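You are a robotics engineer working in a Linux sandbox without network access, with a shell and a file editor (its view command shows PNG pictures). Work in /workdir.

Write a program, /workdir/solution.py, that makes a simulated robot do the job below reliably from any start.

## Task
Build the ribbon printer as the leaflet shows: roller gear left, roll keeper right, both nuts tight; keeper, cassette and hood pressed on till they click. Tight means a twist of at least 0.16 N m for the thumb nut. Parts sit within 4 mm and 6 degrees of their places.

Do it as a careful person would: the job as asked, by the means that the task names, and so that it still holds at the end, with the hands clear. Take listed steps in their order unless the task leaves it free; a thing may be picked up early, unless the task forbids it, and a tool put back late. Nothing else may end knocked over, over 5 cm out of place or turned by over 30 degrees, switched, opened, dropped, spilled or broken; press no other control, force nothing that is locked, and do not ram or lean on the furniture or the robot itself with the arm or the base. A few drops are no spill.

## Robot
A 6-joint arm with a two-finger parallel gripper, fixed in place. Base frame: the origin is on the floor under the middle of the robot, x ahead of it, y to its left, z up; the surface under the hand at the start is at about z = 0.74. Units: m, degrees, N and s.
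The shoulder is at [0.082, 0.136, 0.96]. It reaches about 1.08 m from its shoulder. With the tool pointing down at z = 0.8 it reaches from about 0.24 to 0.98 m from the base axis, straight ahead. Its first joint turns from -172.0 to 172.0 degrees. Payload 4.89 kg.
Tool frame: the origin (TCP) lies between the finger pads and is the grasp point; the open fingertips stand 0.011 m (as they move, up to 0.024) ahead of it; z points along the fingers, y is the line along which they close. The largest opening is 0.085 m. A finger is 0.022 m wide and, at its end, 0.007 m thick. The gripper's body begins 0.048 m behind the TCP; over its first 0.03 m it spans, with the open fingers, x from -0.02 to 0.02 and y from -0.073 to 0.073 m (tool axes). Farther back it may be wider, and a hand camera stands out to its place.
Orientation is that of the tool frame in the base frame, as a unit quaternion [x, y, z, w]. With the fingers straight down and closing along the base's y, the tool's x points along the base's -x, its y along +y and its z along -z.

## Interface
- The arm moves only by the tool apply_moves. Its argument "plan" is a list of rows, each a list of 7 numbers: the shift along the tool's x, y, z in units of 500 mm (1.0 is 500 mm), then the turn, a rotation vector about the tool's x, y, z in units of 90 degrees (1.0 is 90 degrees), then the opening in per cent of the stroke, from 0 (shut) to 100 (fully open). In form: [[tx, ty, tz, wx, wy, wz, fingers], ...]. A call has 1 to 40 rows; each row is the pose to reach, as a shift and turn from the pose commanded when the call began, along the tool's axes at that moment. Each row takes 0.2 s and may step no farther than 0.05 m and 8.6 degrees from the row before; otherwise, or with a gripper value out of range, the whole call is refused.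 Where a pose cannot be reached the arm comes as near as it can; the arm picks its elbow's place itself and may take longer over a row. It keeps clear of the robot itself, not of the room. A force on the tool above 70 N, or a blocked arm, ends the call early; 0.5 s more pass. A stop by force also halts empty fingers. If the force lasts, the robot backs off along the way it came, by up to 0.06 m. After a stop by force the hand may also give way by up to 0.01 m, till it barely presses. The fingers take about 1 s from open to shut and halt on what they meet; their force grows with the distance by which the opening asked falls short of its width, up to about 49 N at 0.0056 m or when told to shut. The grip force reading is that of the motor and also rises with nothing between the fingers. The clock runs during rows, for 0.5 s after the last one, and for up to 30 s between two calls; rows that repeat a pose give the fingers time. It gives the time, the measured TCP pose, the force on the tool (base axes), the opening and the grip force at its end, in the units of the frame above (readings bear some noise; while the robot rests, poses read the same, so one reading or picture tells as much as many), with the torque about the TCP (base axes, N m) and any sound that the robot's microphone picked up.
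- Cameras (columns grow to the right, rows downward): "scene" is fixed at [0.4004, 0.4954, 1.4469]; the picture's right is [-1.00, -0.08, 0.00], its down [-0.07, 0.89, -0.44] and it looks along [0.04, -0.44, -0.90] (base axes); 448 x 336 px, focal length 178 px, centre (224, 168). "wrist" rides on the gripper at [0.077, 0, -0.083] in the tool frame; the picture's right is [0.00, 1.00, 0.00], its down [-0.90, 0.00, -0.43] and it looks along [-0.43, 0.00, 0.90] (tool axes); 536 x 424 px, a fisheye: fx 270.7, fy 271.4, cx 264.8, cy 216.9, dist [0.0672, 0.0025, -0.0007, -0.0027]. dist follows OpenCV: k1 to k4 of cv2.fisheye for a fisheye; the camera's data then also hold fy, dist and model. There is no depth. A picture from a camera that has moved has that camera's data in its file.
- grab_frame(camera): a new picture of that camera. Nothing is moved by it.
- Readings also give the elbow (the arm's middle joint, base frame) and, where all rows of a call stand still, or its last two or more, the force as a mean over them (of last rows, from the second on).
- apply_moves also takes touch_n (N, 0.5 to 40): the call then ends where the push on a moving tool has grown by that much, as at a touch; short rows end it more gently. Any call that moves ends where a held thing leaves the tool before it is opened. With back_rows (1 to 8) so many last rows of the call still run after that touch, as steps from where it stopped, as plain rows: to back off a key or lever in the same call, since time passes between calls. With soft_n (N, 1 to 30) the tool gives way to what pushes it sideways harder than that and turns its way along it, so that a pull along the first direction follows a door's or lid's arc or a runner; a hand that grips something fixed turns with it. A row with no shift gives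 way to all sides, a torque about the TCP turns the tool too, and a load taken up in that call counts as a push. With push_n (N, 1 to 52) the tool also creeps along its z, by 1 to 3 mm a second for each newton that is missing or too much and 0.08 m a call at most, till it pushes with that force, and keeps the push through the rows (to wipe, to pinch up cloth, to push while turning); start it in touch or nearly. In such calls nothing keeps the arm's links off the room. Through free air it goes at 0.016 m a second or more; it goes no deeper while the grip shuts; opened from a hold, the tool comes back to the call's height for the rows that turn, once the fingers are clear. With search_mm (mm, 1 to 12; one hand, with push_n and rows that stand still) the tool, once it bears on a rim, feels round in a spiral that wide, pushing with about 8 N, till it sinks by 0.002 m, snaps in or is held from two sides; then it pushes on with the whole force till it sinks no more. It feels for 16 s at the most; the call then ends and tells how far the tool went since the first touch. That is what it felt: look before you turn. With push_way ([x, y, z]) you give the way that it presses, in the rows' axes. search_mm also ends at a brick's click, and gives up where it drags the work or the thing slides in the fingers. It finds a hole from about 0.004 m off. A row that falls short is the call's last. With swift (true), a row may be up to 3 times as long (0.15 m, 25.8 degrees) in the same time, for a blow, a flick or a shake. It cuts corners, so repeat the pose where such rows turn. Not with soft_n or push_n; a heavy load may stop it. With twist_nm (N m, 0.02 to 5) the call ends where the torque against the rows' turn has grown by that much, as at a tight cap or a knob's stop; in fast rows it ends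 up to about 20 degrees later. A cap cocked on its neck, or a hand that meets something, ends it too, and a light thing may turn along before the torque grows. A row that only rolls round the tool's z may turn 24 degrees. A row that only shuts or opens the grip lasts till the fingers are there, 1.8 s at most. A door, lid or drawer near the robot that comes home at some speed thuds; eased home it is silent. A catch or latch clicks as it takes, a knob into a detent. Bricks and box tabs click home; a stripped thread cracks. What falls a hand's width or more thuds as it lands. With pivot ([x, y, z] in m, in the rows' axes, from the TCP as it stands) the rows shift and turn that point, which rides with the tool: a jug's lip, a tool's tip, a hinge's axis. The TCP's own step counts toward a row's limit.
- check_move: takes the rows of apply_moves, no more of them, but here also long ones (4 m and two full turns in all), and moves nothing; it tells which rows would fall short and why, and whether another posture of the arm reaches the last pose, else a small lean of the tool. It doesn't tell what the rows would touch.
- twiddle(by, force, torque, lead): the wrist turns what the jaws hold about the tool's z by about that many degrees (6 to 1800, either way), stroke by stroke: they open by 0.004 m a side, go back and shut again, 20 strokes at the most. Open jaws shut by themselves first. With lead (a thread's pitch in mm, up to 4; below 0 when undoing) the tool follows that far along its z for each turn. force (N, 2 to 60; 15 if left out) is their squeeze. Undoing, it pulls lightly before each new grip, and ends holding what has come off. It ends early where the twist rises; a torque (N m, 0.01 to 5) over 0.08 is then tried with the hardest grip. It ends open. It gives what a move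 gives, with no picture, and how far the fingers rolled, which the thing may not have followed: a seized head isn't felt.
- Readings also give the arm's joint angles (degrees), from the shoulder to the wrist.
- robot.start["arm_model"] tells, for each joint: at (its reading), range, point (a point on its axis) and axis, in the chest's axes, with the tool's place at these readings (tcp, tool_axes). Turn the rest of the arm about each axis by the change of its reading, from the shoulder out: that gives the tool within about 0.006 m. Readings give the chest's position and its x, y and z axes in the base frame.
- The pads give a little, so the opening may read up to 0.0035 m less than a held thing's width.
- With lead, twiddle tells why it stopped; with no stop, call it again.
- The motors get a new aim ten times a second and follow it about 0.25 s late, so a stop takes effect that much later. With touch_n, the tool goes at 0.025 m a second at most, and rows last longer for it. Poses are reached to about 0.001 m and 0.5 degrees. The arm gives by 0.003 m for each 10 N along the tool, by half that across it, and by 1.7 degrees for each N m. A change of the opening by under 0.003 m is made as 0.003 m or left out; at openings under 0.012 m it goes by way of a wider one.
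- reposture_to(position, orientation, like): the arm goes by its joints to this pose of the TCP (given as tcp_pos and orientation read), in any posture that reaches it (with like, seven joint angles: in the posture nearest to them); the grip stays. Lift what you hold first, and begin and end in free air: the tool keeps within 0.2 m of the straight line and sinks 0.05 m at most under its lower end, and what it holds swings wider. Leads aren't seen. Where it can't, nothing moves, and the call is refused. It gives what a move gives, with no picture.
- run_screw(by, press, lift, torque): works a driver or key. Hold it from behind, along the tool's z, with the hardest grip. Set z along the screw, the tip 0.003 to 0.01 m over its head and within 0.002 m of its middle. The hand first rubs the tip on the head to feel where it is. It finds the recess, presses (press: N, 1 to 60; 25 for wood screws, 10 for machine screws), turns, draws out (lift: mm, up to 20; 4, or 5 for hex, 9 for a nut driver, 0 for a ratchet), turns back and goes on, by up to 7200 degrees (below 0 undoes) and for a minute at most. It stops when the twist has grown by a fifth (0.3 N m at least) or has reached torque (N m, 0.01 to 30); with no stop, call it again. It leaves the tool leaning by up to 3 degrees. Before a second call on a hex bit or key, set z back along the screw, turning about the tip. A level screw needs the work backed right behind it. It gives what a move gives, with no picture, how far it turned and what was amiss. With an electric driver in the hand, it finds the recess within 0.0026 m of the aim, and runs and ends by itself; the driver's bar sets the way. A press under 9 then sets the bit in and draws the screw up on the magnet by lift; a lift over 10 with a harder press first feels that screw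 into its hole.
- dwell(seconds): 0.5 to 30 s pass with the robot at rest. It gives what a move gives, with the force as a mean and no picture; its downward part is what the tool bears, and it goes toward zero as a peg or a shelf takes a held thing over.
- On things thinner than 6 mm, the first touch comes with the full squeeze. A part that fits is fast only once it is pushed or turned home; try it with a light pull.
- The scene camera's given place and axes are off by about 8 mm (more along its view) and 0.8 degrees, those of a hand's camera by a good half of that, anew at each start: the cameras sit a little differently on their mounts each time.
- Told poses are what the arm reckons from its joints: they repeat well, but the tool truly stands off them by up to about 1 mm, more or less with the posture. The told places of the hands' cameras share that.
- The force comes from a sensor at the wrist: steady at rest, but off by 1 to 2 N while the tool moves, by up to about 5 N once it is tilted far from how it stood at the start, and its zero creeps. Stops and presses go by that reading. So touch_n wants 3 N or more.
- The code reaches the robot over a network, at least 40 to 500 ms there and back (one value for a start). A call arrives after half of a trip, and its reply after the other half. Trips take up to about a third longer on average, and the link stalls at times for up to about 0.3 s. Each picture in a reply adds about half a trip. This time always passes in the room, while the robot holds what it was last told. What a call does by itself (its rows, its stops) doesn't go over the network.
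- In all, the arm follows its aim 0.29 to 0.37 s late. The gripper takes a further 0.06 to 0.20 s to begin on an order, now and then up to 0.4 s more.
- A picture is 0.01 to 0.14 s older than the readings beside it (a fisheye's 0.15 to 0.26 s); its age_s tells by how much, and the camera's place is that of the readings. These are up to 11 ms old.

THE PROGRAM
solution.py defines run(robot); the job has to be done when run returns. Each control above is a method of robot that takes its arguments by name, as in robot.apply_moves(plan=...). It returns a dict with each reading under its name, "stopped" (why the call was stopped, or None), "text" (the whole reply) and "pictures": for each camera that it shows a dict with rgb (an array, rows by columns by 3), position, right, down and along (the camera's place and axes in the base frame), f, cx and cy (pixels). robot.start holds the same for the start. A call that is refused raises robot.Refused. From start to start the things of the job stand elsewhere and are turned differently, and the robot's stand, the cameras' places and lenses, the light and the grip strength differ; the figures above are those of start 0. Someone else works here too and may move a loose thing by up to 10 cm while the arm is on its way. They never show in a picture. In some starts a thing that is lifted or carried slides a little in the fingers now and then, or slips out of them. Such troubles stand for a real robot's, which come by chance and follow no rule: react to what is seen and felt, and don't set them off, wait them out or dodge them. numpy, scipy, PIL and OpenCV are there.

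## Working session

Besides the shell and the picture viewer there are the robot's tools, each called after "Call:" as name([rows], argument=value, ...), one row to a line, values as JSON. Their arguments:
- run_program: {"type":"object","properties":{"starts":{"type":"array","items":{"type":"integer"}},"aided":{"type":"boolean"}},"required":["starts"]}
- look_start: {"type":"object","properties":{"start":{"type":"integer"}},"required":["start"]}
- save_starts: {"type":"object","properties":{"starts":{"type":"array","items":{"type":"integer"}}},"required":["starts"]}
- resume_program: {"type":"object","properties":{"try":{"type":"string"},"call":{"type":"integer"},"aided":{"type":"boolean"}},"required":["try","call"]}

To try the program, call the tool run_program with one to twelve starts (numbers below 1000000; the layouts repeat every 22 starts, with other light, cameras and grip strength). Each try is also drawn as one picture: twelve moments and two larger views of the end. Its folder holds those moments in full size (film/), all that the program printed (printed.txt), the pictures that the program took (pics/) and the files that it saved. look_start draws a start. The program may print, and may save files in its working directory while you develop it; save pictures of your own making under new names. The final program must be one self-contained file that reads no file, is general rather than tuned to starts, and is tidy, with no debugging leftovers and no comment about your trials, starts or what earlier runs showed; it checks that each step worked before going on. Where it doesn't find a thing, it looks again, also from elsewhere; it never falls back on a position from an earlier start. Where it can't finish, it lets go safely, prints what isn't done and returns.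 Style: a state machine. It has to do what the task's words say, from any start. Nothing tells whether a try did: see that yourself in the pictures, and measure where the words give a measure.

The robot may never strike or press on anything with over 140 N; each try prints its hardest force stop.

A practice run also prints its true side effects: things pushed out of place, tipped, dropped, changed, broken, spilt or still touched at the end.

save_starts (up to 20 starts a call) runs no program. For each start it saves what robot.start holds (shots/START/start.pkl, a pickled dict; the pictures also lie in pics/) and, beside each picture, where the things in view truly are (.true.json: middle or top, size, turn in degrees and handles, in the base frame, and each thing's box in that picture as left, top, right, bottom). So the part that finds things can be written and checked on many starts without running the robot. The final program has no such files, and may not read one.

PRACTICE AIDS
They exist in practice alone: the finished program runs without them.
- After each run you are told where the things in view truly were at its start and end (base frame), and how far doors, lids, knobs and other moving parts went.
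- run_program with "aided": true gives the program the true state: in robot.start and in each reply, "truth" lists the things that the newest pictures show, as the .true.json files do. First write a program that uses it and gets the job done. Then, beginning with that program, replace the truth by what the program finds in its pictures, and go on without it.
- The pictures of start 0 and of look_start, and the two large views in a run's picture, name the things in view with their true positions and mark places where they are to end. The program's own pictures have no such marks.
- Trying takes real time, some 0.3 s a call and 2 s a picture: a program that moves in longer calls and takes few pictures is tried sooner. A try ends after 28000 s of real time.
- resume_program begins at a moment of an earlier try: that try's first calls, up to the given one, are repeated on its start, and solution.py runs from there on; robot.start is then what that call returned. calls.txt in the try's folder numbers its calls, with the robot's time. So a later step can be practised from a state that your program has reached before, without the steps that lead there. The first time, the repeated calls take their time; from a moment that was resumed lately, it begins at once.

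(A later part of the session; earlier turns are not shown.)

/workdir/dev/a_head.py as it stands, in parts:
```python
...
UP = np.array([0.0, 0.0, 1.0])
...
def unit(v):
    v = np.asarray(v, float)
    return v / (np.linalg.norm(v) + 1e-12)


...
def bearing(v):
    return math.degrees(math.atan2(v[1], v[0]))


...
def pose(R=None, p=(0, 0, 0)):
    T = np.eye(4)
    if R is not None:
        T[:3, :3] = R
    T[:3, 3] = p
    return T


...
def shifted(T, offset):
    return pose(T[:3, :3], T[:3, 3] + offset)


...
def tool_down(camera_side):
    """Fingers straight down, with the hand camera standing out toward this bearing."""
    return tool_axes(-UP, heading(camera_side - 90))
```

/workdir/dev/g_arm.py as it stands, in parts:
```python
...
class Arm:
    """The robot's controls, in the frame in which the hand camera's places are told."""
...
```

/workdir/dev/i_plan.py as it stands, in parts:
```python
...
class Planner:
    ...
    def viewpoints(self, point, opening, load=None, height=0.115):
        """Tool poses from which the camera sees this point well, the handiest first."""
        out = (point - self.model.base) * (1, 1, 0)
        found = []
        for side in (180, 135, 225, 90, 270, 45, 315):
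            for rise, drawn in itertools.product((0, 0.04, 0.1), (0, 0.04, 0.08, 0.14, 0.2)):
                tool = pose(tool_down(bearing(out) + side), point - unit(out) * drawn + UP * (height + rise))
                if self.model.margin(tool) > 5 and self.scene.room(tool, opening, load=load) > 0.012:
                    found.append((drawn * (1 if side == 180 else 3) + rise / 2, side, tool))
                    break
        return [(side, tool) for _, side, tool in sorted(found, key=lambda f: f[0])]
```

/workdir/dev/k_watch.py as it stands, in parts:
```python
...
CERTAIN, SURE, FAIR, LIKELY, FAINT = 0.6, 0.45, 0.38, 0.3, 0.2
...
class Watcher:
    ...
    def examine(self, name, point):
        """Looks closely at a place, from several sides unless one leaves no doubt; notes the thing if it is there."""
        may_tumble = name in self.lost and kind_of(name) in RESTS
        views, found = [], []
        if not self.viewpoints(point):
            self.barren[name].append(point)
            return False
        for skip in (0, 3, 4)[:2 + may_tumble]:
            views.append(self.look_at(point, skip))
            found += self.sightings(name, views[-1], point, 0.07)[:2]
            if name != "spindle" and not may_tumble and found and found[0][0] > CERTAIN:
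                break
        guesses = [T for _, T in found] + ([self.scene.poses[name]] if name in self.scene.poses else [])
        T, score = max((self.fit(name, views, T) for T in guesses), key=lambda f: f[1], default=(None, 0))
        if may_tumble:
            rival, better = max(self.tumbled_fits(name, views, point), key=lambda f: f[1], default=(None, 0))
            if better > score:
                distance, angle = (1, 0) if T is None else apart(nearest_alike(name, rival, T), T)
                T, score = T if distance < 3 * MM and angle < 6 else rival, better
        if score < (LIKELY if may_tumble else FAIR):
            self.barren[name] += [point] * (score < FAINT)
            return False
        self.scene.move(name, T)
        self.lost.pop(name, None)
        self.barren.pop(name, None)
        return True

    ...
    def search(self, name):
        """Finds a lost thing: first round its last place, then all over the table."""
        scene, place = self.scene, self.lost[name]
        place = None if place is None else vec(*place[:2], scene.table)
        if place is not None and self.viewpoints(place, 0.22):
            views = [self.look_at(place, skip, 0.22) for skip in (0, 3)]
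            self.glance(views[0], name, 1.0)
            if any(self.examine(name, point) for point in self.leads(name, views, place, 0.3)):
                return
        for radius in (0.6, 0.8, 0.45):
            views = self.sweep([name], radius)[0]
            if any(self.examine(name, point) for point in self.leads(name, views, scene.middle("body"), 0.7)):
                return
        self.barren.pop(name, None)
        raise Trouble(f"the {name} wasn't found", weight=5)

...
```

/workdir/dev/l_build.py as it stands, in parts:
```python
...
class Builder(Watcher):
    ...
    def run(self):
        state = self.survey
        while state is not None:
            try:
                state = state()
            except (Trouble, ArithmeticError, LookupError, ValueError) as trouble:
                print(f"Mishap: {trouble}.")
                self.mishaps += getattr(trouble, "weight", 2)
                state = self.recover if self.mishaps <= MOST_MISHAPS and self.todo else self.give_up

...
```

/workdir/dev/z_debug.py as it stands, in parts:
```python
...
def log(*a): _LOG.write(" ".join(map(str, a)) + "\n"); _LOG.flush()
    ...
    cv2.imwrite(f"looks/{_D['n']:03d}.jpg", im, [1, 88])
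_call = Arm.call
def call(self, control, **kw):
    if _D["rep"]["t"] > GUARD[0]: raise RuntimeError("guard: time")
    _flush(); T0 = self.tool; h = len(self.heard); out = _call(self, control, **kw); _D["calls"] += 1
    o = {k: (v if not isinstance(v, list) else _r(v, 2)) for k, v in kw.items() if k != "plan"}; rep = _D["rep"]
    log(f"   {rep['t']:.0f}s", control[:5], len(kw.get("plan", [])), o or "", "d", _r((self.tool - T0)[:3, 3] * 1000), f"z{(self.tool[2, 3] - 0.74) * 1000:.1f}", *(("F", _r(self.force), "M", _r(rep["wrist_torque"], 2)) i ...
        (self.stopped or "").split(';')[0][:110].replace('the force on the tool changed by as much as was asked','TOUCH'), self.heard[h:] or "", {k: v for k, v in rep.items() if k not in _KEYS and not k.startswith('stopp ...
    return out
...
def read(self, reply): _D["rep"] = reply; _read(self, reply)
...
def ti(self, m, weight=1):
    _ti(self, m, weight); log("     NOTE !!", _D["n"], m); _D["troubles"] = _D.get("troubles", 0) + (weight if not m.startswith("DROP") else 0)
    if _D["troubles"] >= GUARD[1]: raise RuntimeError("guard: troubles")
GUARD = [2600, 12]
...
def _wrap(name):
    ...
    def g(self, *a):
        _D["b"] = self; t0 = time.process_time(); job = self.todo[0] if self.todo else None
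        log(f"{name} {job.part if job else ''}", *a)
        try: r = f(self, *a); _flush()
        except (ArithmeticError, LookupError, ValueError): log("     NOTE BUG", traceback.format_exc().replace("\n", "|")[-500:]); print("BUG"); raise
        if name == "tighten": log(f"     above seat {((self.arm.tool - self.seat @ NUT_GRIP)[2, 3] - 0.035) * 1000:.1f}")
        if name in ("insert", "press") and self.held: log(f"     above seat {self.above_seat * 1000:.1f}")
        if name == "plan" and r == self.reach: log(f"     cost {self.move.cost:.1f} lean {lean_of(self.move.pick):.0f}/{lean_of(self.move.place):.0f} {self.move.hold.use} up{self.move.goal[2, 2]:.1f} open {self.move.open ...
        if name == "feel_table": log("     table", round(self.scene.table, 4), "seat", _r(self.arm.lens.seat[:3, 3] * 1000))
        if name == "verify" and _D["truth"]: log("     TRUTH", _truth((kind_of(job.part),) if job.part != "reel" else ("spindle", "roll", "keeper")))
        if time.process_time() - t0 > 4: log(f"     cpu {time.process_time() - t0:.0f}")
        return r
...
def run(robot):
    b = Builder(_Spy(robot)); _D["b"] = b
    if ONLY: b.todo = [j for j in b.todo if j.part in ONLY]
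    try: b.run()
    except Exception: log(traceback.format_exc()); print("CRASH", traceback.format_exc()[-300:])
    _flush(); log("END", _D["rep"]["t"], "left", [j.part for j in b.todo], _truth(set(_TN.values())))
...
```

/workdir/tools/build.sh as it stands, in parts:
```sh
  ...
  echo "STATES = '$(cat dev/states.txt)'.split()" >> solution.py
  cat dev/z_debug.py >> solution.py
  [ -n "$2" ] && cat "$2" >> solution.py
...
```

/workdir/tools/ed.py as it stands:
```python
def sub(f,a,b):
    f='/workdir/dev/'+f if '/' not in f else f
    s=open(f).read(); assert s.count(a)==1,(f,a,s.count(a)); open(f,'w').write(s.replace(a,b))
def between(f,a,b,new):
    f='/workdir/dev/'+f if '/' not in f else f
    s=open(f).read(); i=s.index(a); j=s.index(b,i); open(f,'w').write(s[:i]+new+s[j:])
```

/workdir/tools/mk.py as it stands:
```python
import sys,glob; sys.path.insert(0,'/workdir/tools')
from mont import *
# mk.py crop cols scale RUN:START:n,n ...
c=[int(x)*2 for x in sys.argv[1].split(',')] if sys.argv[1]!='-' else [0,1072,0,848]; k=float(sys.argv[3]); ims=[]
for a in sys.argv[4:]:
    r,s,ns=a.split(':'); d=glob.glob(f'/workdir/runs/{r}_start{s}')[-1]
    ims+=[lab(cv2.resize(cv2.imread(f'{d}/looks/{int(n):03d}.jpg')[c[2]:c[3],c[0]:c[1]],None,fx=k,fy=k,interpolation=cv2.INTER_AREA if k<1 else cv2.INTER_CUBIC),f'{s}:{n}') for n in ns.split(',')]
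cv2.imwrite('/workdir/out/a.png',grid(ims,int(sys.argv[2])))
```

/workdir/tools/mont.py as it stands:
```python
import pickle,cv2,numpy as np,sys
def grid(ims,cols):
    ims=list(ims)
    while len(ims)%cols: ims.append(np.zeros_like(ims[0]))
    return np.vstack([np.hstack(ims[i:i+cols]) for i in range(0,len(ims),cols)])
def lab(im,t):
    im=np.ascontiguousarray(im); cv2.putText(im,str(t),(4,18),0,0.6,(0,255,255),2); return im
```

```bash
cd /workdir; python tools/sm.py 024 | cut -c1-700; grep -n "NOTE\|^[a-z]" runs/024_start239/log.txt | head -20 | cut -c1-150; sed -n '/^calibrate/,/^feel/p' runs/024_start239/log.txt | grep fit | cut -c1-90
```

```text
== 024_start225
   spindle {sweep 3 cassette=0.45} table 0.7399 seat [74.6 -2.7 -92.4] {ex 8 True up[0.00 0.00 1.00] z16 flat 0.73 free 0.00} {ex 10 True up[-0.04 0.96 0.29] z36 flat 0.71 free 0.00} cost6.4/lean15/58 {mode aside} {!! 15 DROP jam} <recover> <put_aside> <set_down> {search spindle 17} {ex 22 True up[0.09 0.95 -0.30] z20 flat 0.79 free 0.78} {found 22} cost9.0/lean49/58 cpu-plan20 ins=0.2
   roller G[31]5.2mm/0.9 {!! 34 DROP jam} <recover> <put_aside> <set_down> {search roller 36} {ex 41 True up[0.00 1.00 0.00] z10 flat 0.71 free 0.73} {found 41} cpu-plan16 ins=0.8
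   head {!! 52 DROP jam} <recover> <put_aside> <set_down> STOP:stopped in row 4: it sank and bears again, or is held from two sides   SPIRAL ins=-0.0
   nut 1 {!! 65 DROP jam} <recover> <put_aside> <set_down> ins=4.5 {!! 74 DROP nut} <recover> {search nut 1 74} {ex 79 True up[0.00 0.00 1.00] z68 flat 0.75 free 0.77} {found 79} <meet_nut> tw1080 tw970 tw120* tig=1.7
   nut 2 {!! 85 DROP jam} <recover> <put_aside> <set_down> ins=4.4 tw720 {!! 92 DROP nut} <recover> {search nut 2 92} {ex 97 True up[0.00 0.00 1.00] z68 flat 0.75 free 0.75} {found 97} <meet_nut> tw1080 tw392* tig=1.2
   cassette cost7.2/lean36/36/fitup1.0 <set_down> {!! 108 DROP jam} <recover> <put_aside> <set_down> {search cassette 110} {ex 115 True up[0.00 0.00 1.00] z16 flat 0.82 free 0.82} {found 115} cpu-plan27 STOP:stopped in row 4: it sank and bears again, or is held from two sides   SPIRAL ins=2.0 [snap] pre=0.1
   roll {!! 129 DROP jam} <recover> <put_aside> <set_down> ins=-0.3
   keeper {!! 142 DROP jam} <recover> <put_aside> <set_down> {search keeper 144} {ex 149 True up[-0.11 -0.01 0.99] z10 flat 0.74 free 0.89} {found 149} ins=1.6 [snap] pre=-0.9
   reel cost9.7/lean60/33 {!! 162 DROP jam} <recover> <put_aside> <set_down> {search reel 164} {ex 169 True up[0.15 0.81 -0.57] z38 flat 0.15 free 0.78} {found 169} ins=-0.7
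   hood {!! 180 DROP jam} <give_up> <put_aside> <set_down>
   END 1410.7 left ['hood']
== 024_start230
   spindle {sweep 2} table 0.7407 seat [76.7 0.6 -85.2] {ex 8 True up[-0.01 0.00 1.00] z50 flat 0.78 free 0.00} {mode moved} {shifted block [43.55 29.55 0.00][0.0 0.0 1.5]} STOP:stopped in row 8: the held thing left the tool {!! 11 the arm was stopped on its way (stopped in row 8: the held thing left the tool; the commanded pose is now the measured one)} <recover> {search spindle 11} {glance block 13 [-44.96 -28.46 0.00][0.0 0.0 -1.3]} {ex 16 True up[-0.04 0.95 -0.30] z20 flat 0.59 free 0.59} {found 16} cost10.7/lean42/65 cpu-plan27 SPIRAL SPIRAL {!! 22 the spindle didn't go in} <recover> G[23]3.5mm/0.5 ali[24]:block=0.56/4.5mm ins=0.4
   roller {shifted body [-48.72 -13.12 0.00][0.0 0.0 -9.6]} ali[30]:body=0.01/5.3mm <find_guide> fin[31]:body=0.01/2.3mm {search body 31} fin[33]:body=0.02/2.2mm Traceback (most recent call last): TypeError: can't multiply sequence by non-int of type 'numpy.bool'
   END 330.6 left ['roller', 'head', 'nut 1', 'nut 2', 'cassette', 'roll', 'keeper', 'reel', 'hood']
== 024_start238
   spindle {sweep 4 cassette=0.41 block=0.42} table 0.7401 seat [70.8 2.7 -75.9] {ex 9 True up[0.00 0.00 1.00] z16 flat 0.73 free 0.00} {ex 11 True up[-0.00 -0.00 1.00] z54 flat 0.84 free 0.00} {ex 13 True up[0.00 0.00 1.00] z14 flat 0.49 free 0.00}
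   roller cost6.8/lean0/15 {mode moved} {shifted body [15.38 58.51 0.00][0.0 0.0 -2.3]} ali[18]:body=0.02/0.2mm ins=-0.4
   head ins=-0.1
   nut 1 {shifted body [-58.60 -13.17 0.00][0.0 0.0 9.2]} ali[31]:body=0.01/1.6mm <find_guide> fin[32]:body=0.03/5.9mm {search body 32} fin[34]:body=0.01/4.1mm {ex 36 True up[0.00 0.00 1.00] z35 flat 0.58 free 0.00} {found 36} ins=4.7 tw1050 tw900 tw238* tig=0.4
   nut 2 ins=4.4 tw1050 tw910 tw236* tig=3.6
   cassette cost2.2/lean12/12/fitup1.0 <set_down> {shifted body [-7.78 71.10 0.00][0.0 0.0 10.1]} ali[53]:body=0.03/3.1mm <find_guide> fin[54]:body=0.05/1.4mm {search body 54} fin[56]:body=0.07/4.0mm Traceback (most recent call last): TypeError: can't multiply sequence by non-int of type 'numpy.bool'
   END 698.3 left ['cassette', 'roll', 'keeper', 'reel', 'hood']
== 024_start239
   spindle {sweep 6 spindle=0.00 hood=0.47} table 0.7401 seat [73.1 0.3 -71.9] {search spindle 10} {sweep 6 spindle=0.00} Traceback (most recent call last): TypeError: can't multiply sequence by non-int of type 'numpy.bool'
   END 216.8 left ['spindle', 'roller', 'head', 'nut 1', 'nut 2', 'cassette', 'roll', 'keeper', 'reel', 'hood']
1:survey spindle
14:     NOTE sweep 6 spindle=0.00 hood=0.47
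16:calibrate spindle
34:feel_table spindle
40:take_stock spindle
41:     NOTE search spindle 10
54:     NOTE sweep 6 spindle=0.00
74:    def search(self, name): log("     NOTE search", name, _D["n"]); _search(self, name); log("     NOTE found", _D["n"])
     fit body 0.79 [0.03 0.01 0.00][0.0 0.0 -0.0]
     fit roller 0.62 [2.66 -0.00 3.45][-0.0 -0.5 -0.0]
     fit head 0.77 [6.89 -2.74 0.00][0.0 0.0 -0.6]
     fit nut 1 0.74 [3.08 6.35 0.00][0.0 0.0 0.0]
     fit nut 2 0.61 [-0.34 9.82 0.00][0.0 0.0 0.1]
     fit cassette 0.61 [2.94 8.45 0.00][0.0 0.0 -0.1]
     fit roll 0.87 [-7.63 -0.66 0.00][0.0 0.0 0.0]
     fit keeper 0.90 [2.62 -8.23 0.00][0.0 0.0 -3.6]
     fit hood 0.62 [5.66 9.40 0.00][0.0 0.0 -1.0]
     fit block 0.44 [-4.94 1.46 0.00][0.0 0.0 1.1]
```

```bash
cd /workdir; python tools/mk.py - 3 0.5 024:239:1,2,3 024:230:31,32,33
```

```text
(no output)
```

View /workdir/out/a.png

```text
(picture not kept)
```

```bash
cd /workdir; sed -n 60,166p dev/f_find.py
```

```text
    size = 1 + int(2 * max(8, min(looks.cues.values())) * MM / cell)
    peaks = (merit == ndimage.maximum_filter(merit, size)) & (merit > max(0.005, 0.1 * merit.max()))
    best = np.argsort(-merit[peaks])[:most]
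    return grid[peaks][best] * (1, 1, 0) + UP * table


def best_stance(view, name, spot, blockers):
    """The pose round this spot at which the picture looks most like the thing."""
    looks, shape = LOOKS[name], SHAPES[name]

    def tried(base, place, yaw, roam):
        shifts = plan_grid(np.zeros(3), roam, roam / 3).reshape(-1, 3)
        score, share = resemblance(view, shape, flat_pose(place, yaw) @ base, shifts, blockers)
        i = (score * np.minimum(1, 0.6 + share)).argmax()
        return score[i], base, place + shifts[i], yaw

    found = []
    for base in looks.stances:
        upright_rod = shape.round.all() and abs(base[2, 2]) > 0.99
        found += [tried(base, spot, yaw, looks.roam) for yaw in ([0] if upright_rod else looks.turns)]
    finer = []
    for _, base, place, yaw in sorted(found, key=lambda f: -f[0])[:4]:
        best = max((tried(base, place, yaw + d, looks.roam / 3) for d in (-4, 0, 4)), key=lambda f: f[0])
        finer.append(tried(*best[1:], looks.roam / 9))
    score, base, place, yaw = max(finer, key=lambda f: f[0])
    return score, flat_pose(place, yaw) @ base


def sightings(view, name, table, near, within, blockers, hints=()):
    """Poses near this point at which the picture may show the thing, each with a score from 0 to 1."""
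    shape, found = SHAPES[name], []
    spread = (6, 6, 3, 6, 6, 6) if name == "spindle" else (6, 6, 0, 0, 0, 6)
    for spot in [*hints, *likely_spots(view, LOOKS[name], table, near, within, 6)]:
        score, T = best_stance(view, name, spot, blockers)
        if score < 0.45:
            continue
        # Wood on wood shows its turn by its edges alone.
        guesses = [flat_pose(T[:3, 3], yaw) for yaw in range(0, 90, 7)] if name == "block" else [T]
        T, support = max((refine([view], shape, T, spread, blockers=blockers) for T in guesses), key=lambda f: f[1])
        score, share = resemblance(view, shape, T, blockers=blockers)
        if share[0] > 0.4:
            found.append((score[0] * support * min(1, 0.3 + share[0]), T))
    return found


def orientations(name, count=110):
    """Orientations spread evenly over all the ways in which the thing may lie."""
    spins = [0] if is_round(name) else range(0, 180 if name in HALF_TURN_ALIKE else 360, 20)
    tilts = np.degrees(np.arccos(np.linspace(1, 0 if name in ("roll", "hood") else -1, count)))
    return [turn(UP, 137.5 * k) @ turn(vec(1, 0, 0), tilt) @ turn(UP, spin)
            for k, tilt in enumerate(tilts) for spin in spins]


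def any_poses(views, name, middle, blockers, most=16):
    """Poses of any kind round this point at which the pictures look most like the thing."""
    shape = SHAPES[name]
    cube = np.array(list(itertools.product((-1, 0, 1), repeat=3)))
    nudges = [np.eye(3)] + [turn(axis, angle) for axis in np.eye(3) for angle in (-8, 8)]

    def tried(R, place, roam):
        T = pose(R, place - R @ shape.centre)
        likes = [resemblance(view, shape, T, cube * roam, blockers, on_wood=False, count=18) for view in views]
        scores = np.mean([score * np.minimum(1, 0.6 + share) for score, share in likes], axis=0)
        return scores.max(), R, place + cube[scores.argmax()] * roam

    chosen = []
    for _, R, place in sorted((tried(R, middle, shape.radius / 6) for R in orientations(name)), key=lambda f: -f[0]):
        axes = [2] if is_round(name) else [0, 2]
        if all(max(angle_between(R[:, i], T[:3, i]) for i in axes) > 25 for T in chosen):
            for roam in shape.radius / vec(8, 12, 24):
                _, R, place = max((tried(nudge @ R, place, roam) for nudge in nudges), key=lambda f: f[0])
            chosen.append(pose(R, place - R @ shape.centre))
            if len(chosen) == most:
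                break
    return chosen


def find_leaflet(views, near, blockers):
    """The leaflet's pose, from the line near this point of the table where printed paper meets wood; or None."""
    cell, best = 0.005, (0.02, None)
    grid = plan_grid(near, 0.7, cell)
    maps, count = np.zeros(grid.shape, np.float32), np.zeros(grid.shape[:2] + (1,), np.float32)
    for view in views:
        pixels = view.project(grid)
        shown = view.shows(pixels)
        shown[shown] = unhidden(view, grid[shown], blockers)
        brightness = view.tones[..., 0]
        ink = np.float32(cv2.blur(brightness, (9, 9)) - brightness > 0.06)
        layers = [view.sample("white", pixels), view.sample("wood", pixels), pick(ink, pixels)]
        maps += np.dstack(layers) * shown[..., None]
        count += shown[..., None]
    maps /= np.maximum(count, 1)
    for yaw in range(0, 360, 3):
        turned = (grid - near) @ turn(UP, yaw).T
        paper, wood, ink = np.moveaxis(pick(maps, turned[..., 1::-1] / cell + (len(grid) - 1) / 2), 2, 0)
        merit = np.roll(cv2.blur(paper, (11, 85)), -6, axis=1) * np.roll(cv2.blur(wood, (3, 85)), 2, axis=1)
        merit *= np.minimum(1, 10 * np.roll(cv2.blur(ink, (31, 61)), -20, axis=1))
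        merit *= (turned @ heading(yaw + 90) > 0) / (1 + (np.linalg.norm(turned, axis=2) / 0.35) ** 4)
        if merit.max() > best[0]:
            foot = turned.reshape(-1, 3)[merit.argmax()] + near
            best = merit.max(), flat_pose(foot, yaw) @ pose(turn(vec(1, 0, 0), 54))
    if best[1] is None:
        return None
    axes = turn(UP, bearing(best[1][:3, 0]))
    guesses = [shifted(best[1], axes[:, 0] * along) for along in np.arange(-0.105, 0.11, 0.015)]
    fits = [refine(views, SHAPES["leaflet"], T, (10, 8, 0, 0, 0, 2), axes, T[:3, 3], (8, 5, 3), blockers) for T in guesses]
    return max(fits, key=lambda fit: fit[1])[0]
```

```bash
cd /workdir; cat > /tmp/e.py <<'EOF'
exec(open('/workdir/tools/ed.py').read())
sub('k_watch.py','''            self.barren[name] += [point] * (score < FAINT)
''','''            if score < FAINT:
                self.barren[name].append(point)
''')
sub('k_watch.py','for radius in (0.6, 0.8, 0.45):','for radius in (0.47, 0.78, 0.6):')
sub('l_build.py','except (Trouble, ArithmeticError, LookupError, ValueError) as trouble:','except Exception as trouble:')
sub('z_debug.py','except (ArithmeticError, LookupError, ValueError): log(','except (ArithmeticError, LookupError, ValueError, TypeError, AttributeError, NameError, cv2.error): log(')
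sub('z_debug.py','raise RuntimeError("guard: time")','raise _Guard("guard: time")')
sub('z_debug.py','raise RuntimeError("guard: troubles")','raise _Guard("guard: troubles")')
sub('z_debug.py','_call = Arm.call\n','class _Guard(BaseException): pass\n_call = Arm.call\n')
sub('z_debug.py','    except Exception: log(traceback','    except (Exception, _Guard): log(traceback')
sub('i_plan.py','''        """Tool poses from which the camera sees this point well, the handiest first."""''','''        """Tool poses from which the camera sees this point well, past any load, the handiest first."""''')
sub('i_plan.py','''                tool = pose(tool_down(bearing(out) + side), point - unit(out) * drawn + UP * (height + rise))
''','''                tool = pose(tool_down(bearing(out) + side), point - unit(out) * drawn + UP * (height + rise))
                tool = tool if load is None else shifted(tool, -0.06 * tool[:3, 0])
''')
EOF
python /tmp/e.py; tools/build.sh None dev/t_odd.py
```

```text
(no output)
```

Call:
run_program(starts=[230,238,239], aided=true)

```text
start 230: the program ran to its end; ended at 1592 s after 382 calls; force stops 0; side effects: none; picture: runs/025_start230/film.png
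truly, at the start (base frame, m): printer body middle [0.655, 0.451, 0.774], turned -12.0 degrees; roll spindle middle [0.525, 0.378, 0.792], turned 178.0 degrees; blank label roll middle [0.341, 0.52, 0.764], turned 150.0 degrees; platen roller middle [0.437, 0.286, 0.759], turned -1.0 degrees; print head middle [0.599, 0.273, 0.745], turned 20.0 degrees; roll keeper middle [0.378, 0.355, 0.747], turned -88.0 degrees; ribbon cassette middle [0.883, 0.198, 0.756], turned 40.0 degrees; roll hood middle [0.896, 0.43, 0.764], turned -2.0 degrees; thumb nut middle [0.776, 0.364, 0.747], turned -134.0 degrees; thumb nut middle [0.817, 0.183, 0.747], turned 40.0 degrees; roller rest middle [0.437, 0.287, 0.751], turned -1.0 degrees; spindle block middle [0.47, 0.51, 0.754], turned 0.0 degrees
truly, at the end (base frame, m): printer body middle [0.655, 0.451, 0.774], turned -12.0 degrees; roll spindle middle [0.325, 0.573, 0.768], turned 116.0 degrees; blank label roll middle [0.325, 0.573, 0.767], turned 150.0 degrees; platen roller middle [0.639, 0.383, 0.771], turned -12.0 degrees; print head middle [0.638, 0.372, 0.79], turned -13.0 degrees; roll keeper middle [0.341, 0.601, 0.767], turned -29.0 degrees; ribbon cassette middle [0.649, 0.425, 0.764], turned 168.0 degrees; roll hood middle [0.896, 0.43, 0.764], turned -2.0 degrees; thumb nut middle [0.59, 0.375, 0.803], turned -155.0 degrees; spindle block middle [0.47, 0.51, 0.754], turned 0.0 degrees; leaflet middle [0.636, 0.711, 0.873], turned 0.0 degrees; roller rest middle [0.437, 0.287, 0.751], turned -1.0 degrees
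Not done: reel on body, hood on body

start 238: the program ran to its end; ended at 1465 s after 419 calls; force stops 0; side effects: none; picture: runs/025_start238/film.png
truly, at the start (base frame, m): printer body middle [0.65, 0.254, 0.774], turned -157.0 degrees; roll spindle middle [0.447, 0.489, 0.796], turned 9.0 degrees; blank label roll middle [0.338, 0.606, 0.764], turned 157.0 degrees; platen roller middle [0.452, 0.3, 0.759], turned 20.0 degrees; print head middle [0.579, 0.464, 0.745], turned 135.0 degrees; roll keeper middle [0.31, 0.426, 0.747], turned -92.0 degrees; ribbon cassette middle [0.927, 0.427, 0.756], turned 36.0 degrees; roll hood middle [0.8, 0.488, 0.764], turned -155.0 degrees; thumb nut middle [0.836, 0.144, 0.747], turned -176.0 degrees; roller rest middle [0.452, 0.3, 0.751], turned 20.0 degrees
truly, at the end (base frame, m): printer body middle [0.648, 0.251, 0.774], turned -156.0 degrees; roll spindle middle [0.668, 0.208, 0.784], turned -66.0 degrees; blank label roll middle [0.668, 0.208, 0.783], turned 114.0 degrees; platen roller middle [0.62, 0.314, 0.771], turned -156.0 degrees; print head middle [0.615, 0.325, 0.79], turned -156.0 degrees; roll keeper middle [0.639, 0.195, 0.784], turned -66.0 degrees; ribbon cassette middle [0.637, 0.275, 0.764], turned -156.0 degrees; roll hood middle [0.668, 0.205, 0.81], turned -156.0 degrees; thumb nut middle [0.569, 0.313, 0.803], turned 61.0 degrees; thumb nut middle [0.655, 0.351, 0.803], turned -162.0 degrees; roller rest middle [0.452, 0.3, 0.751], turned 20.0 degrees; spindle block middle [0.447, 0.489, 0.754], turned 9.0 degrees
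The printer is built.

start 239: the program ran to its end; ended at 1435 s after 504 calls; force stops 0; side effects: none; picture: runs/025_start239/film.png
truly, at the start (base frame, m): printer body middle [0.647, -0.148, 0.774], turned -101.0 degrees; roll spindle middle [0.445, -0.074, 0.792], turned 71.0 degrees; blank label roll middle [0.855, 0.142, 0.764], turned -94.0 degrees; platen roller middle [0.645, 0.044, 0.759], turned -112.0 degrees; print head middle [0.472, -0.452, 0.745], turned 92.0 degrees; roll keeper middle [0.624, 0.201, 0.747], turned 48.0 degrees; ribbon cassette middle [0.773, -0.467, 0.756], turned -92.0 degrees; roll hood middle [0.691, -0.319, 0.764], turned -19.0 degrees; thumb nut middle [0.462, -0.252, 0.747], turned 139.0 degrees; thumb nut middle [0.564, -0.4, 0.747], turned -109.0 degrees; roller rest middle [0.646, 0.043, 0.751], turned -112.0 degrees; spindle block middle [0.76, 0.03, 0.754], turned -90.0 degrees
truly, at the end (base frame, m): printer body middle [0.647, -0.148, 0.774], turned -101.0 degrees; roll spindle middle [0.694, -0.158, 0.784], turned -11.0 degrees; blank label roll middle [0.694, -0.158, 0.783], turned 169.0 degrees; platen roller middle [0.58, -0.134, 0.771], turned -101.0 degrees; print head middle [0.569, -0.133, 0.79], turned -101.0 degrees; roll keeper middle [0.688, -0.189, 0.784], turned -11.0 degrees; ribbon cassette middle [0.621, -0.143, 0.764], turned -101.0 degrees; roll hood middle [0.69, -0.331, 0.764], turned -90.0 degrees; thumb nut middle [0.569, -0.085, 0.803], turned 162.0 degrees; thumb nut middle [0.552, -0.177, 0.803], turned -112.0 degrees; rubber band carton middle [0.882, -0.46, 0.753], turned -93.0 degrees; receipt wad middle [0.657, -0.59, 0.746], turned -91.0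 degrees; receipt wad middle [0.742, -0.59, 0.746], turned -88.0 degrees; staple carton middle [0.95, -0.41, 0.755], turned -96.0 degrees; receipt wad middle [0.572, -0.59, 0.746], turned -92.0 degrees; leaflet middle [0.933, -0.119, 0.873], turned -92.0 degrees
Not done: hood on body
```

```bash
cd /workdir; python tools/sm.py 025 | cut -c1-600
```

```text
== 025_start230
   spindle {sweep 2 cassette=0.49} table 0.7408 seat [76.6 0.7 -85.4] {ex 8 True up[0.00 0.00 1.00] z51 flat 0.78 free 0.00} {mode moved} {shifted block [29.60 -43.51 0.00][0.0 0.0 1.5]} ali[12]:block=0.05/5.8mm ins=-1.2
   roller {shifted body [-48.73 -13.09 0.00][0.0 0.0 -9.6]} ali[19]:body=0.01/5.0mm <find_guide> fin[20]:body=0.01/0.9mm {search body 20} fin[22]:body=0.03/2.0mm {ex 23 True up[0.00 0.00 1.00] z35 flat 0.68 free 0.00} {found 23} ins=-0.4
   head ins=-0.1
   nut 1 {shifted body [-59.80 -20.76 0.00][0.0 0.0 -4.8]} ali[38]:body=0.02/1.4mm <find_guide> fin[39]:body=0.02/1.5mm ins=4.3 tw1050 tw900 tw230* tig=1.8
   nut 2 ins=4.6 tw1050 tw900 tw230* tig=2.0
   cassette rea[52]:cassette=0.88/3.0mm {shifted body [39.97 -69.09 0.00][0.0 0.0 -8.8]} STOP:stopped in row 8: the held thing left the tool {!! 54 the arm was stopped on its way (stopped in row 8: the held thing left the tool; the commanded pose is now the measured one)} <recover> {search cassette 54} {glance body 56 [-50.66 63.11 0.00][0.0 0.0 8.7]} {glance roller 56 [63.91 0.62 -40.19][-0.1 8.7 0.0]} {glance head 56 [-38.46 64.04 0.00][0.0 0.0 8.7]} {glance nut 1 56 [-36.59 57.10 -0.00][-0.0 -0.0 8.7]} {glance nut 2 56 [-37.81 71.27 -0.00][-0.0 -0.0 8.7]} {ex 59 True up[0.00 0.00 1.00] z16 
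   roll {shifted block [9.22 -40.93 0.00][0.0 0.0 -11.5]} ali[71]:spindle=0.03/3.4mm <find_guide> fin[72]:spindle=0.00/0.0mm {search spindle 72} fin[74]:spindle=0.01/1.6mm {ex 77 True up[-0.00 -0.00 1.00] z56 flat 0.75 free 0.79} {found 77} cpu-find_guide22 G[78]6.0mm/0.1 ins=0.1
   keeper ins=1.7 [snap] pre=-1.7
   reel cost7.7/lean60/30 {shifted body [-23.21 -32.78 0.00][0.0 0.0 1.7]} ali[90]:body=0.05/3.0mm <find_guide> fin[91]:body=0.04/1.1mm {search body 91} {glance block 93 [2.88 -0.53 0.00][0.0 0.0 11.4]} fin[93]:body=0.04/2.7mm {ex 95 False flat 0.35 free 0.00} {ex 97 False flat 0.18 free 0.00} {ex 99 False flat 0.05 free 0.00} {sweep 4 body=0.00} fin[103]:body=0.06/9.3mm {ex 105 False flat 0.03 free 0.00} {ex 107 False flat 0.04 free 0.00} {sweep 5 body=0.00} fin[112]:body=0.05/5.3mm {ex 114 False flat 0.02 free 0.00} {ex 116 False flat 0.05 free 0.00} {sweep 4 body=0.00} fin[120]:body=0.04/5.
   END 1591.5 left ['reel', 'hood']
== 025_start238
   spindle {sweep 4 cassette=0.42 hood=0.49} table 0.74 seat [70.8 2.7 -75.8] {ex 9 True up[0.00 0.00 1.00] z16 flat 0.74 free 0.00} {ex 11 True up[-0.00 -0.00 1.00] z55 flat 0.83 free 0.00}
   roller cost6.8/lean0/15 {mode moved} {shifted body [15.37 58.51 0.00][0.0 0.0 -2.3]} ali[15]:body=0.02/0.2mm ins=-0.3
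   head ins=-0.2
   nut 1 {shifted body [-58.60 -13.17 0.00][0.0 0.0 9.2]} ali[28]:body=0.01/1.1mm <find_guide> fin[29]:body=0.04/5.7mm ins=4.3 tw1050 tw900 tw238* tig=1.5
   nut 2 ins=4.6 tw1060 tw900 tw205* tig=2.6
   cassette cost2.2/lean12/12/fitup1.0 <set_down> {shifted body [-8.03 71.07 0.00][0.0 0.0 10.1]} ali[46]:body=0.03/3.1mm <find_guide> fin[47]:body=0.05/2.4mm {search body 47} fin[49]:body=0.04/3.0mm {ex 51 False flat 0.26 free 0.00} {ex 53 True up[0.00 0.00 1.00] z35 flat 0.46 free 0.00} {found 53} G[56]4.8mm/3.4 STOP:stopped in row 4: it sank and bears again, or is held from two sides   SPIRAL SPIRAL {!! 57 the cassette didn't go in} <recover> G[59]5.0mm/4.5 G[60]6.2mm/5.1 STOP:stopped in row 4: it sank and bears again, or is held from two sides   SPIRAL STOP:stopped in row 4: it sank and be
   roll {shifted block [-46.87 -36.85 0.00][0.0 0.0 2.2]} ali[86]:spindle=0.00/0.0mm <find_guide> fin[87]:spindle=0.00/0.0mm {search spindle 87} fin[89]:spindle=0.01/2.5mm {ex 92 True up[-0.00 -0.00 1.00] z56 flat 0.85 free 0.84} {found 92} cpu-find_guide20 ins=1.4
   keeper ins=1.8 [snap] pre=-1.0
   reel cost7.6/lean45/45 {shifted body [-5.70 62.34 0.00][0.0 0.0 1.1]} ali[105]:body=0.04/1.8mm <find_guide> fin[106]:body=0.05/3.1mm {search body 106} fin[108]:body=0.19/6.0mm {ex 110 False flat 0.24 free 0.00} {ex 112 True up[0.00 0.00 1.00] z35 flat 0.43 free 0.00} {found 112} ins=-1.4
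   hood {shifted body [-54.81 33.73 0.00][0.0 0.0 3.2]} ali[119]:body=0.01/2.3mm <find_guide> fin[120]:body=0.03/4.4mm {search body 120} fin[122]:body=0.02/6.7mm {ex 124 False flat 0.01 free 0.00} {sweep 3 body=0.33} fin[127]:body=0.19/0.1mm {ex 129 False flat 0.15 free 0.00} {sweep 4 body=0.00} {sweep 4 body=0.00} fin[137]:body=0.23/1.1mm {!! 137 the body wasn't found} <recover> STOP:stopped in row 4: it sank and bears again, or is held from two sides   SPIRAL SPIRAL {!! 140 the hood didn't go in} <recover> G[141]1.2mm/3.0 <put_aside> <set_down> {search body 142} {ex 146 False flat 0.28 free 
   END 1464.9 left []
== 025_start239
   spindle {sweep 6 spindle=0.00 hood=0.47} table 0.74 seat [73.2 0.4 -71.8] {search spindle 10} {sweep 2} {ex 15 True up[0.07 0.95 -0.30] z20 flat 0.78 free 0.79} {found 15} cpu-take_stock38 cost15.5/lean45/65 cost0.4/lean0/0/fitup-0.3 {mode aside} <set_down> {search spindle 20} {ex 25 True up[-0.03 0.95 -0.30] z20 flat 0.72 free 0.74} {found 25} cost9.0/lean55/52 cpu-plan18 {!! 32 DROP jam} <recover> <put_aside> <set_down> {search spindle 34} {ex 39 True up[0.10 0.95 -0.30] z20 flat 0.76 free 0.76} {found 39} cost9.2/lean49/58 cpu-plan20 ins=0.1
   roller {!! 51 DROP jam} <recover> <put_aside> <set_down> {search roller 53} {glance hood 55 [18.41 0.50 0.00][0.0 0.0 0.0]} {ex 58 True up[0.00 1.00 0.00] z9 flat 0.70 free 0.70} {found 58} cpu-plan17 ins=-0.4
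   head {!! 69 DROP jam} <recover> <put_aside> <set_down> ins=-0.5
   nut 1 {!! 82 DROP jam} <recover> <put_aside> <set_down> ins=4.1 {!! 89 DROP nut} <recover> {search nut 1 89} {ex 94 True up[0.00 0.00 1.00] z68 flat 0.73 free 0.74} {found 94} <meet_nut> tw1080 tw970 tw144* tig=0.5
   nut 2 {!! 100 DROP jam} <recover> <put_aside> <set_down> ins=4.6 tw720 {!! 107 DROP nut} <recover> {search nut 2 107} {ex 112 True up[0.00 0.00 1.00] z68 flat 0.73 free 0.74} {found 112} <meet_nut> tw1080 tw365* tig=1.6
   cassette {!! 119 DROP jam} <recover> <put_aside> <set_down> ins=1.3 [snap] pre=-2.9
   roll {!! 134 DROP jam} <recover> <put_aside> <set_down> ins=-0.4
   keeper {!! 150 DROP jam} <recover> <put_aside> <set_down> ins=1.5 [snap] pre=-1.2
   reel cost7.8/lean45/45 {!! 166 DROP jam} <recover> <put_aside> <set_down> {search reel 168} {ex 173 True up[0.00 1.00 0.00] z29 flat 0.61 free 0.70} {found 173} cpu-plan17 ins=0.8
   hood {!! 185 DROP jam} <give_up> <put_aside> <set_down>
   END 1434.9 left ['hood']
```

```bash
cd /workdir; python tools/sm.py 025 238 | grep -E "cassette cost|hood \{" | cut -c420-1700; awk '/look 53$/,/look 62$/' runs/025_start238/log.txt | cut -c1-175 | head -70; python tools/mk.py 130,410,60,380 4 0.8 025:238:45,55,56,57,58,59,60,61
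```

```text
ssette didn't go in} <recover> G[59]5.0mm/4.5 G[60]6.2mm/5.1 STOP:stopped in row 4: it sank and bears again, or is held from two sides   SPIRAL STOP:stopped in row 4: it sank and bears again, or is held from two sides   SPIRAL {!! 61 the cassette didn't go in} <recover> <put_aside> <set_down> G[63]3.5mm/5.9 ali[67]:body=0.27/1.5mm ali[70]:body=0.28/0.3mm SPIRAL SPIRAL {!! 70 the cassette didn't go in} <recover> <put_aside> <set_down> G[72]1.2mm/3.6 ali[76]:body=0.08/0.7mm <find_guide> fin[77]:body=0.22/0.5mm ins=3.6 [snap] pre=1.8
ears again, or is held from two sides   SPIRAL SPIRAL {!! 140 the hood didn't go in} <recover> G[141]1.2mm/3.0 <put_aside> <set_down> {search body 142} {ex 146 False flat 0.28 free 0.00} {sweep 4 body=0.37} {ex 152 True up[0.00 0.00 1.00] z35 flat 0.50 free 0.00} {found 152} cpu-plan39 ins=1.4 [snap] pre=-2.4 tic[159]:head=0.61/3.9mm
   look 53
     NOTE ex 53 True up[0.00 0.00 1.00] z35 flat 0.46 free 0.00
     NOTE found 53
     cpu 11
carry cassette
   694s apply 12  d [-62.0 143.9 -82.9] z66.8 w56.0/51   
align cassette
   look 54
     grasp True [-0.67 -0.10 0.83] [0.2 0.9 0.1]
     fit body 0.49 [-0.08 0.02 0.00][0.0 0.0 -0.1]
   697s apply 5  d [-0.9 1.1 -10.0] z57.0 w56.0/50   
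   look 55
     grasp True [0.81 -0.14 0.08] [0.3 2.4 -0.0]
     fit body 0.50 [0.32 0.06 0.00][0.0 0.0 0.0]
   701s apply 4  d [-0.1 0.2 0.0] z56.8 w56.0/51   
   look 56
     grasp True [3.54 0.30 -3.17] [-0.7 3.3 -0.6]
     fit body 0.52 [-0.13 -0.35 0.00][0.0 0.0 0.0]
   704s apply 4  d [1.2 -2.7 -3.3] z53.3 w56.0/50   
   look 57
     grasp True [-0.59 -0.06 0.55] [0.1 -0.6 -0.1]
     fit body 0.52 [-0.14 0.11 0.00][0.0 0.0 -0.0]
   708s apply 4  d [0.0 -0.2 0.0] z53.9 w56.0/51   
     cpu 7
insert cassette
   710s apply 7 {'touch_n': 5} d [0.3 1.0 -5.5] z48.4 F [-0.4 0.8 0.0] M [-0.10 -0.05 0.01] w56.0/50 stopped in row 6: TOUCH  
   721s apply 4 {'push_n': 10, 'search_mm': 3, 'push_way': '[0.09 0.01 1.00]'} d [-0.6 1.5 -3.9] z44.5 F [-0.3 1.3 1.1] M [-0.01 0.01 -0.01] w56.0/51 stopped in row 4: it sank
   722s apply 3 {'touch_n': 5} d [0.1 0.1 0.0] z44.5 F [-0.2 0.7 1.0] M [-0.03 0.01 -0.01] w56.0/51 stopped in row 3: TOUCH  
   740s apply 4 {'push_n': 10, 'search_mm': 3, 'push_way': '[0.04 0.01 1.00]'} d [-2.2 -2.5 -0.3] z44.2 F [12.6 4.9 4.6] M [0.08 -0.24 0.13] w56.0/51   {'the tool went since t
   741s apply 3 {'touch_n': 5} d [0.0 0.1 0.1] z44.3 F [1.1 1.0 1.0] M [-0.06 0.01 -0.01] w56.0/51 stopped in row 3: TOUCH  
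     NOTE !! 57 the cassette didn't go in
recover cassette
   742s apply 3  d [0.0 0.0 0.0] z44.3 w56.0/51   
   744s apply 4  d [0.1 -0.2 9.5] z53.8 w56.0/50   
   look 58
     grasp True [-0.42 0.04 0.30] [-0.2 -0.3 -0.0]
carry cassette
   746s apply 4  d [1.8 1.0 12.4] z65.9 w56.0/51   
align cassette
   look 59
     grasp True [-3.85 -0.12 3.19] [0.3 -4.4 1.0]
     fit body 0.43 [1.23 1.54 0.00][0.0 0.0 0.2]
   750s apply 4  d [-1.0 0.8 -9.0] z57.0 w56.0/51   
   look 60
     grasp True [4.74 0.18 -3.98] [-0.4 5.0 -0.8]
     fit body 0.50 [0.15 -0.40 0.00][0.0 0.0 0.1]
   755s apply 4  d [1.4 -3.5 -3.1] z53.7 w56.0/50   
   look 61
     grasp True [0.60 0.04 -0.47] [0.0 0.4 0.1]
     fit body 0.55 [-0.12 0.24 0.00][0.0 0.0 -0.1]
     cpu 7
insert cassette
   759s apply 7 {'touch_n': 5} d [-0.2 -0.1 -5.8] z47.9 F [-0.1 0.6 0.1] M [-0.06 -0.08 0.02] w56.0/51 stopped in row 6: TOUCH  
   776s apply 4 {'push_n': 10, 'search_mm': 3, 'push_way': '[0.11 0.00 0.99]'} d [-2.9 2.4 -3.4] z44.5 F [0.1 -0.1 1.4] M [-0.03 -0.02 -0.01] w56.0/50 stopped in row 4: it san
   777s apply 3 {'touch_n': 5} d [0.3 0.2 -0.1] z44.4 F [-0.3 -1.2 2.4] M [0.05 0.03 -0.01] w56.0/51 stopped in row 3: TOUCH  
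   787s apply 4 {'push_n': 10, 'search_mm': 3, 'push_way': '[0.06 0.00 1.00]'} d [-1.2 -2.6 -0.9] z43.5 F [-0.5 0.1 1.1] M [0.00 0.01 -0.03] w56.0/50 stopped in row 4: it sank
   788s apply 3 {'touch_n': 5} d [0.0 -0.1 0.0] z43.5 F [0.0 0.5 0.4] M [-0.04 -0.02 -0.01] w56.0/51 stopped in row 3: TOUCH  
     NOTE !! 61 the cassette didn't go in
recover cassette
   790s apply 3  d [-0.1 0.0 0.0] z43.5 w56.0/51   
   791s apply 4  d [0.1 0.2 9.2] z52.7 w56.0/50   
   look 62
```

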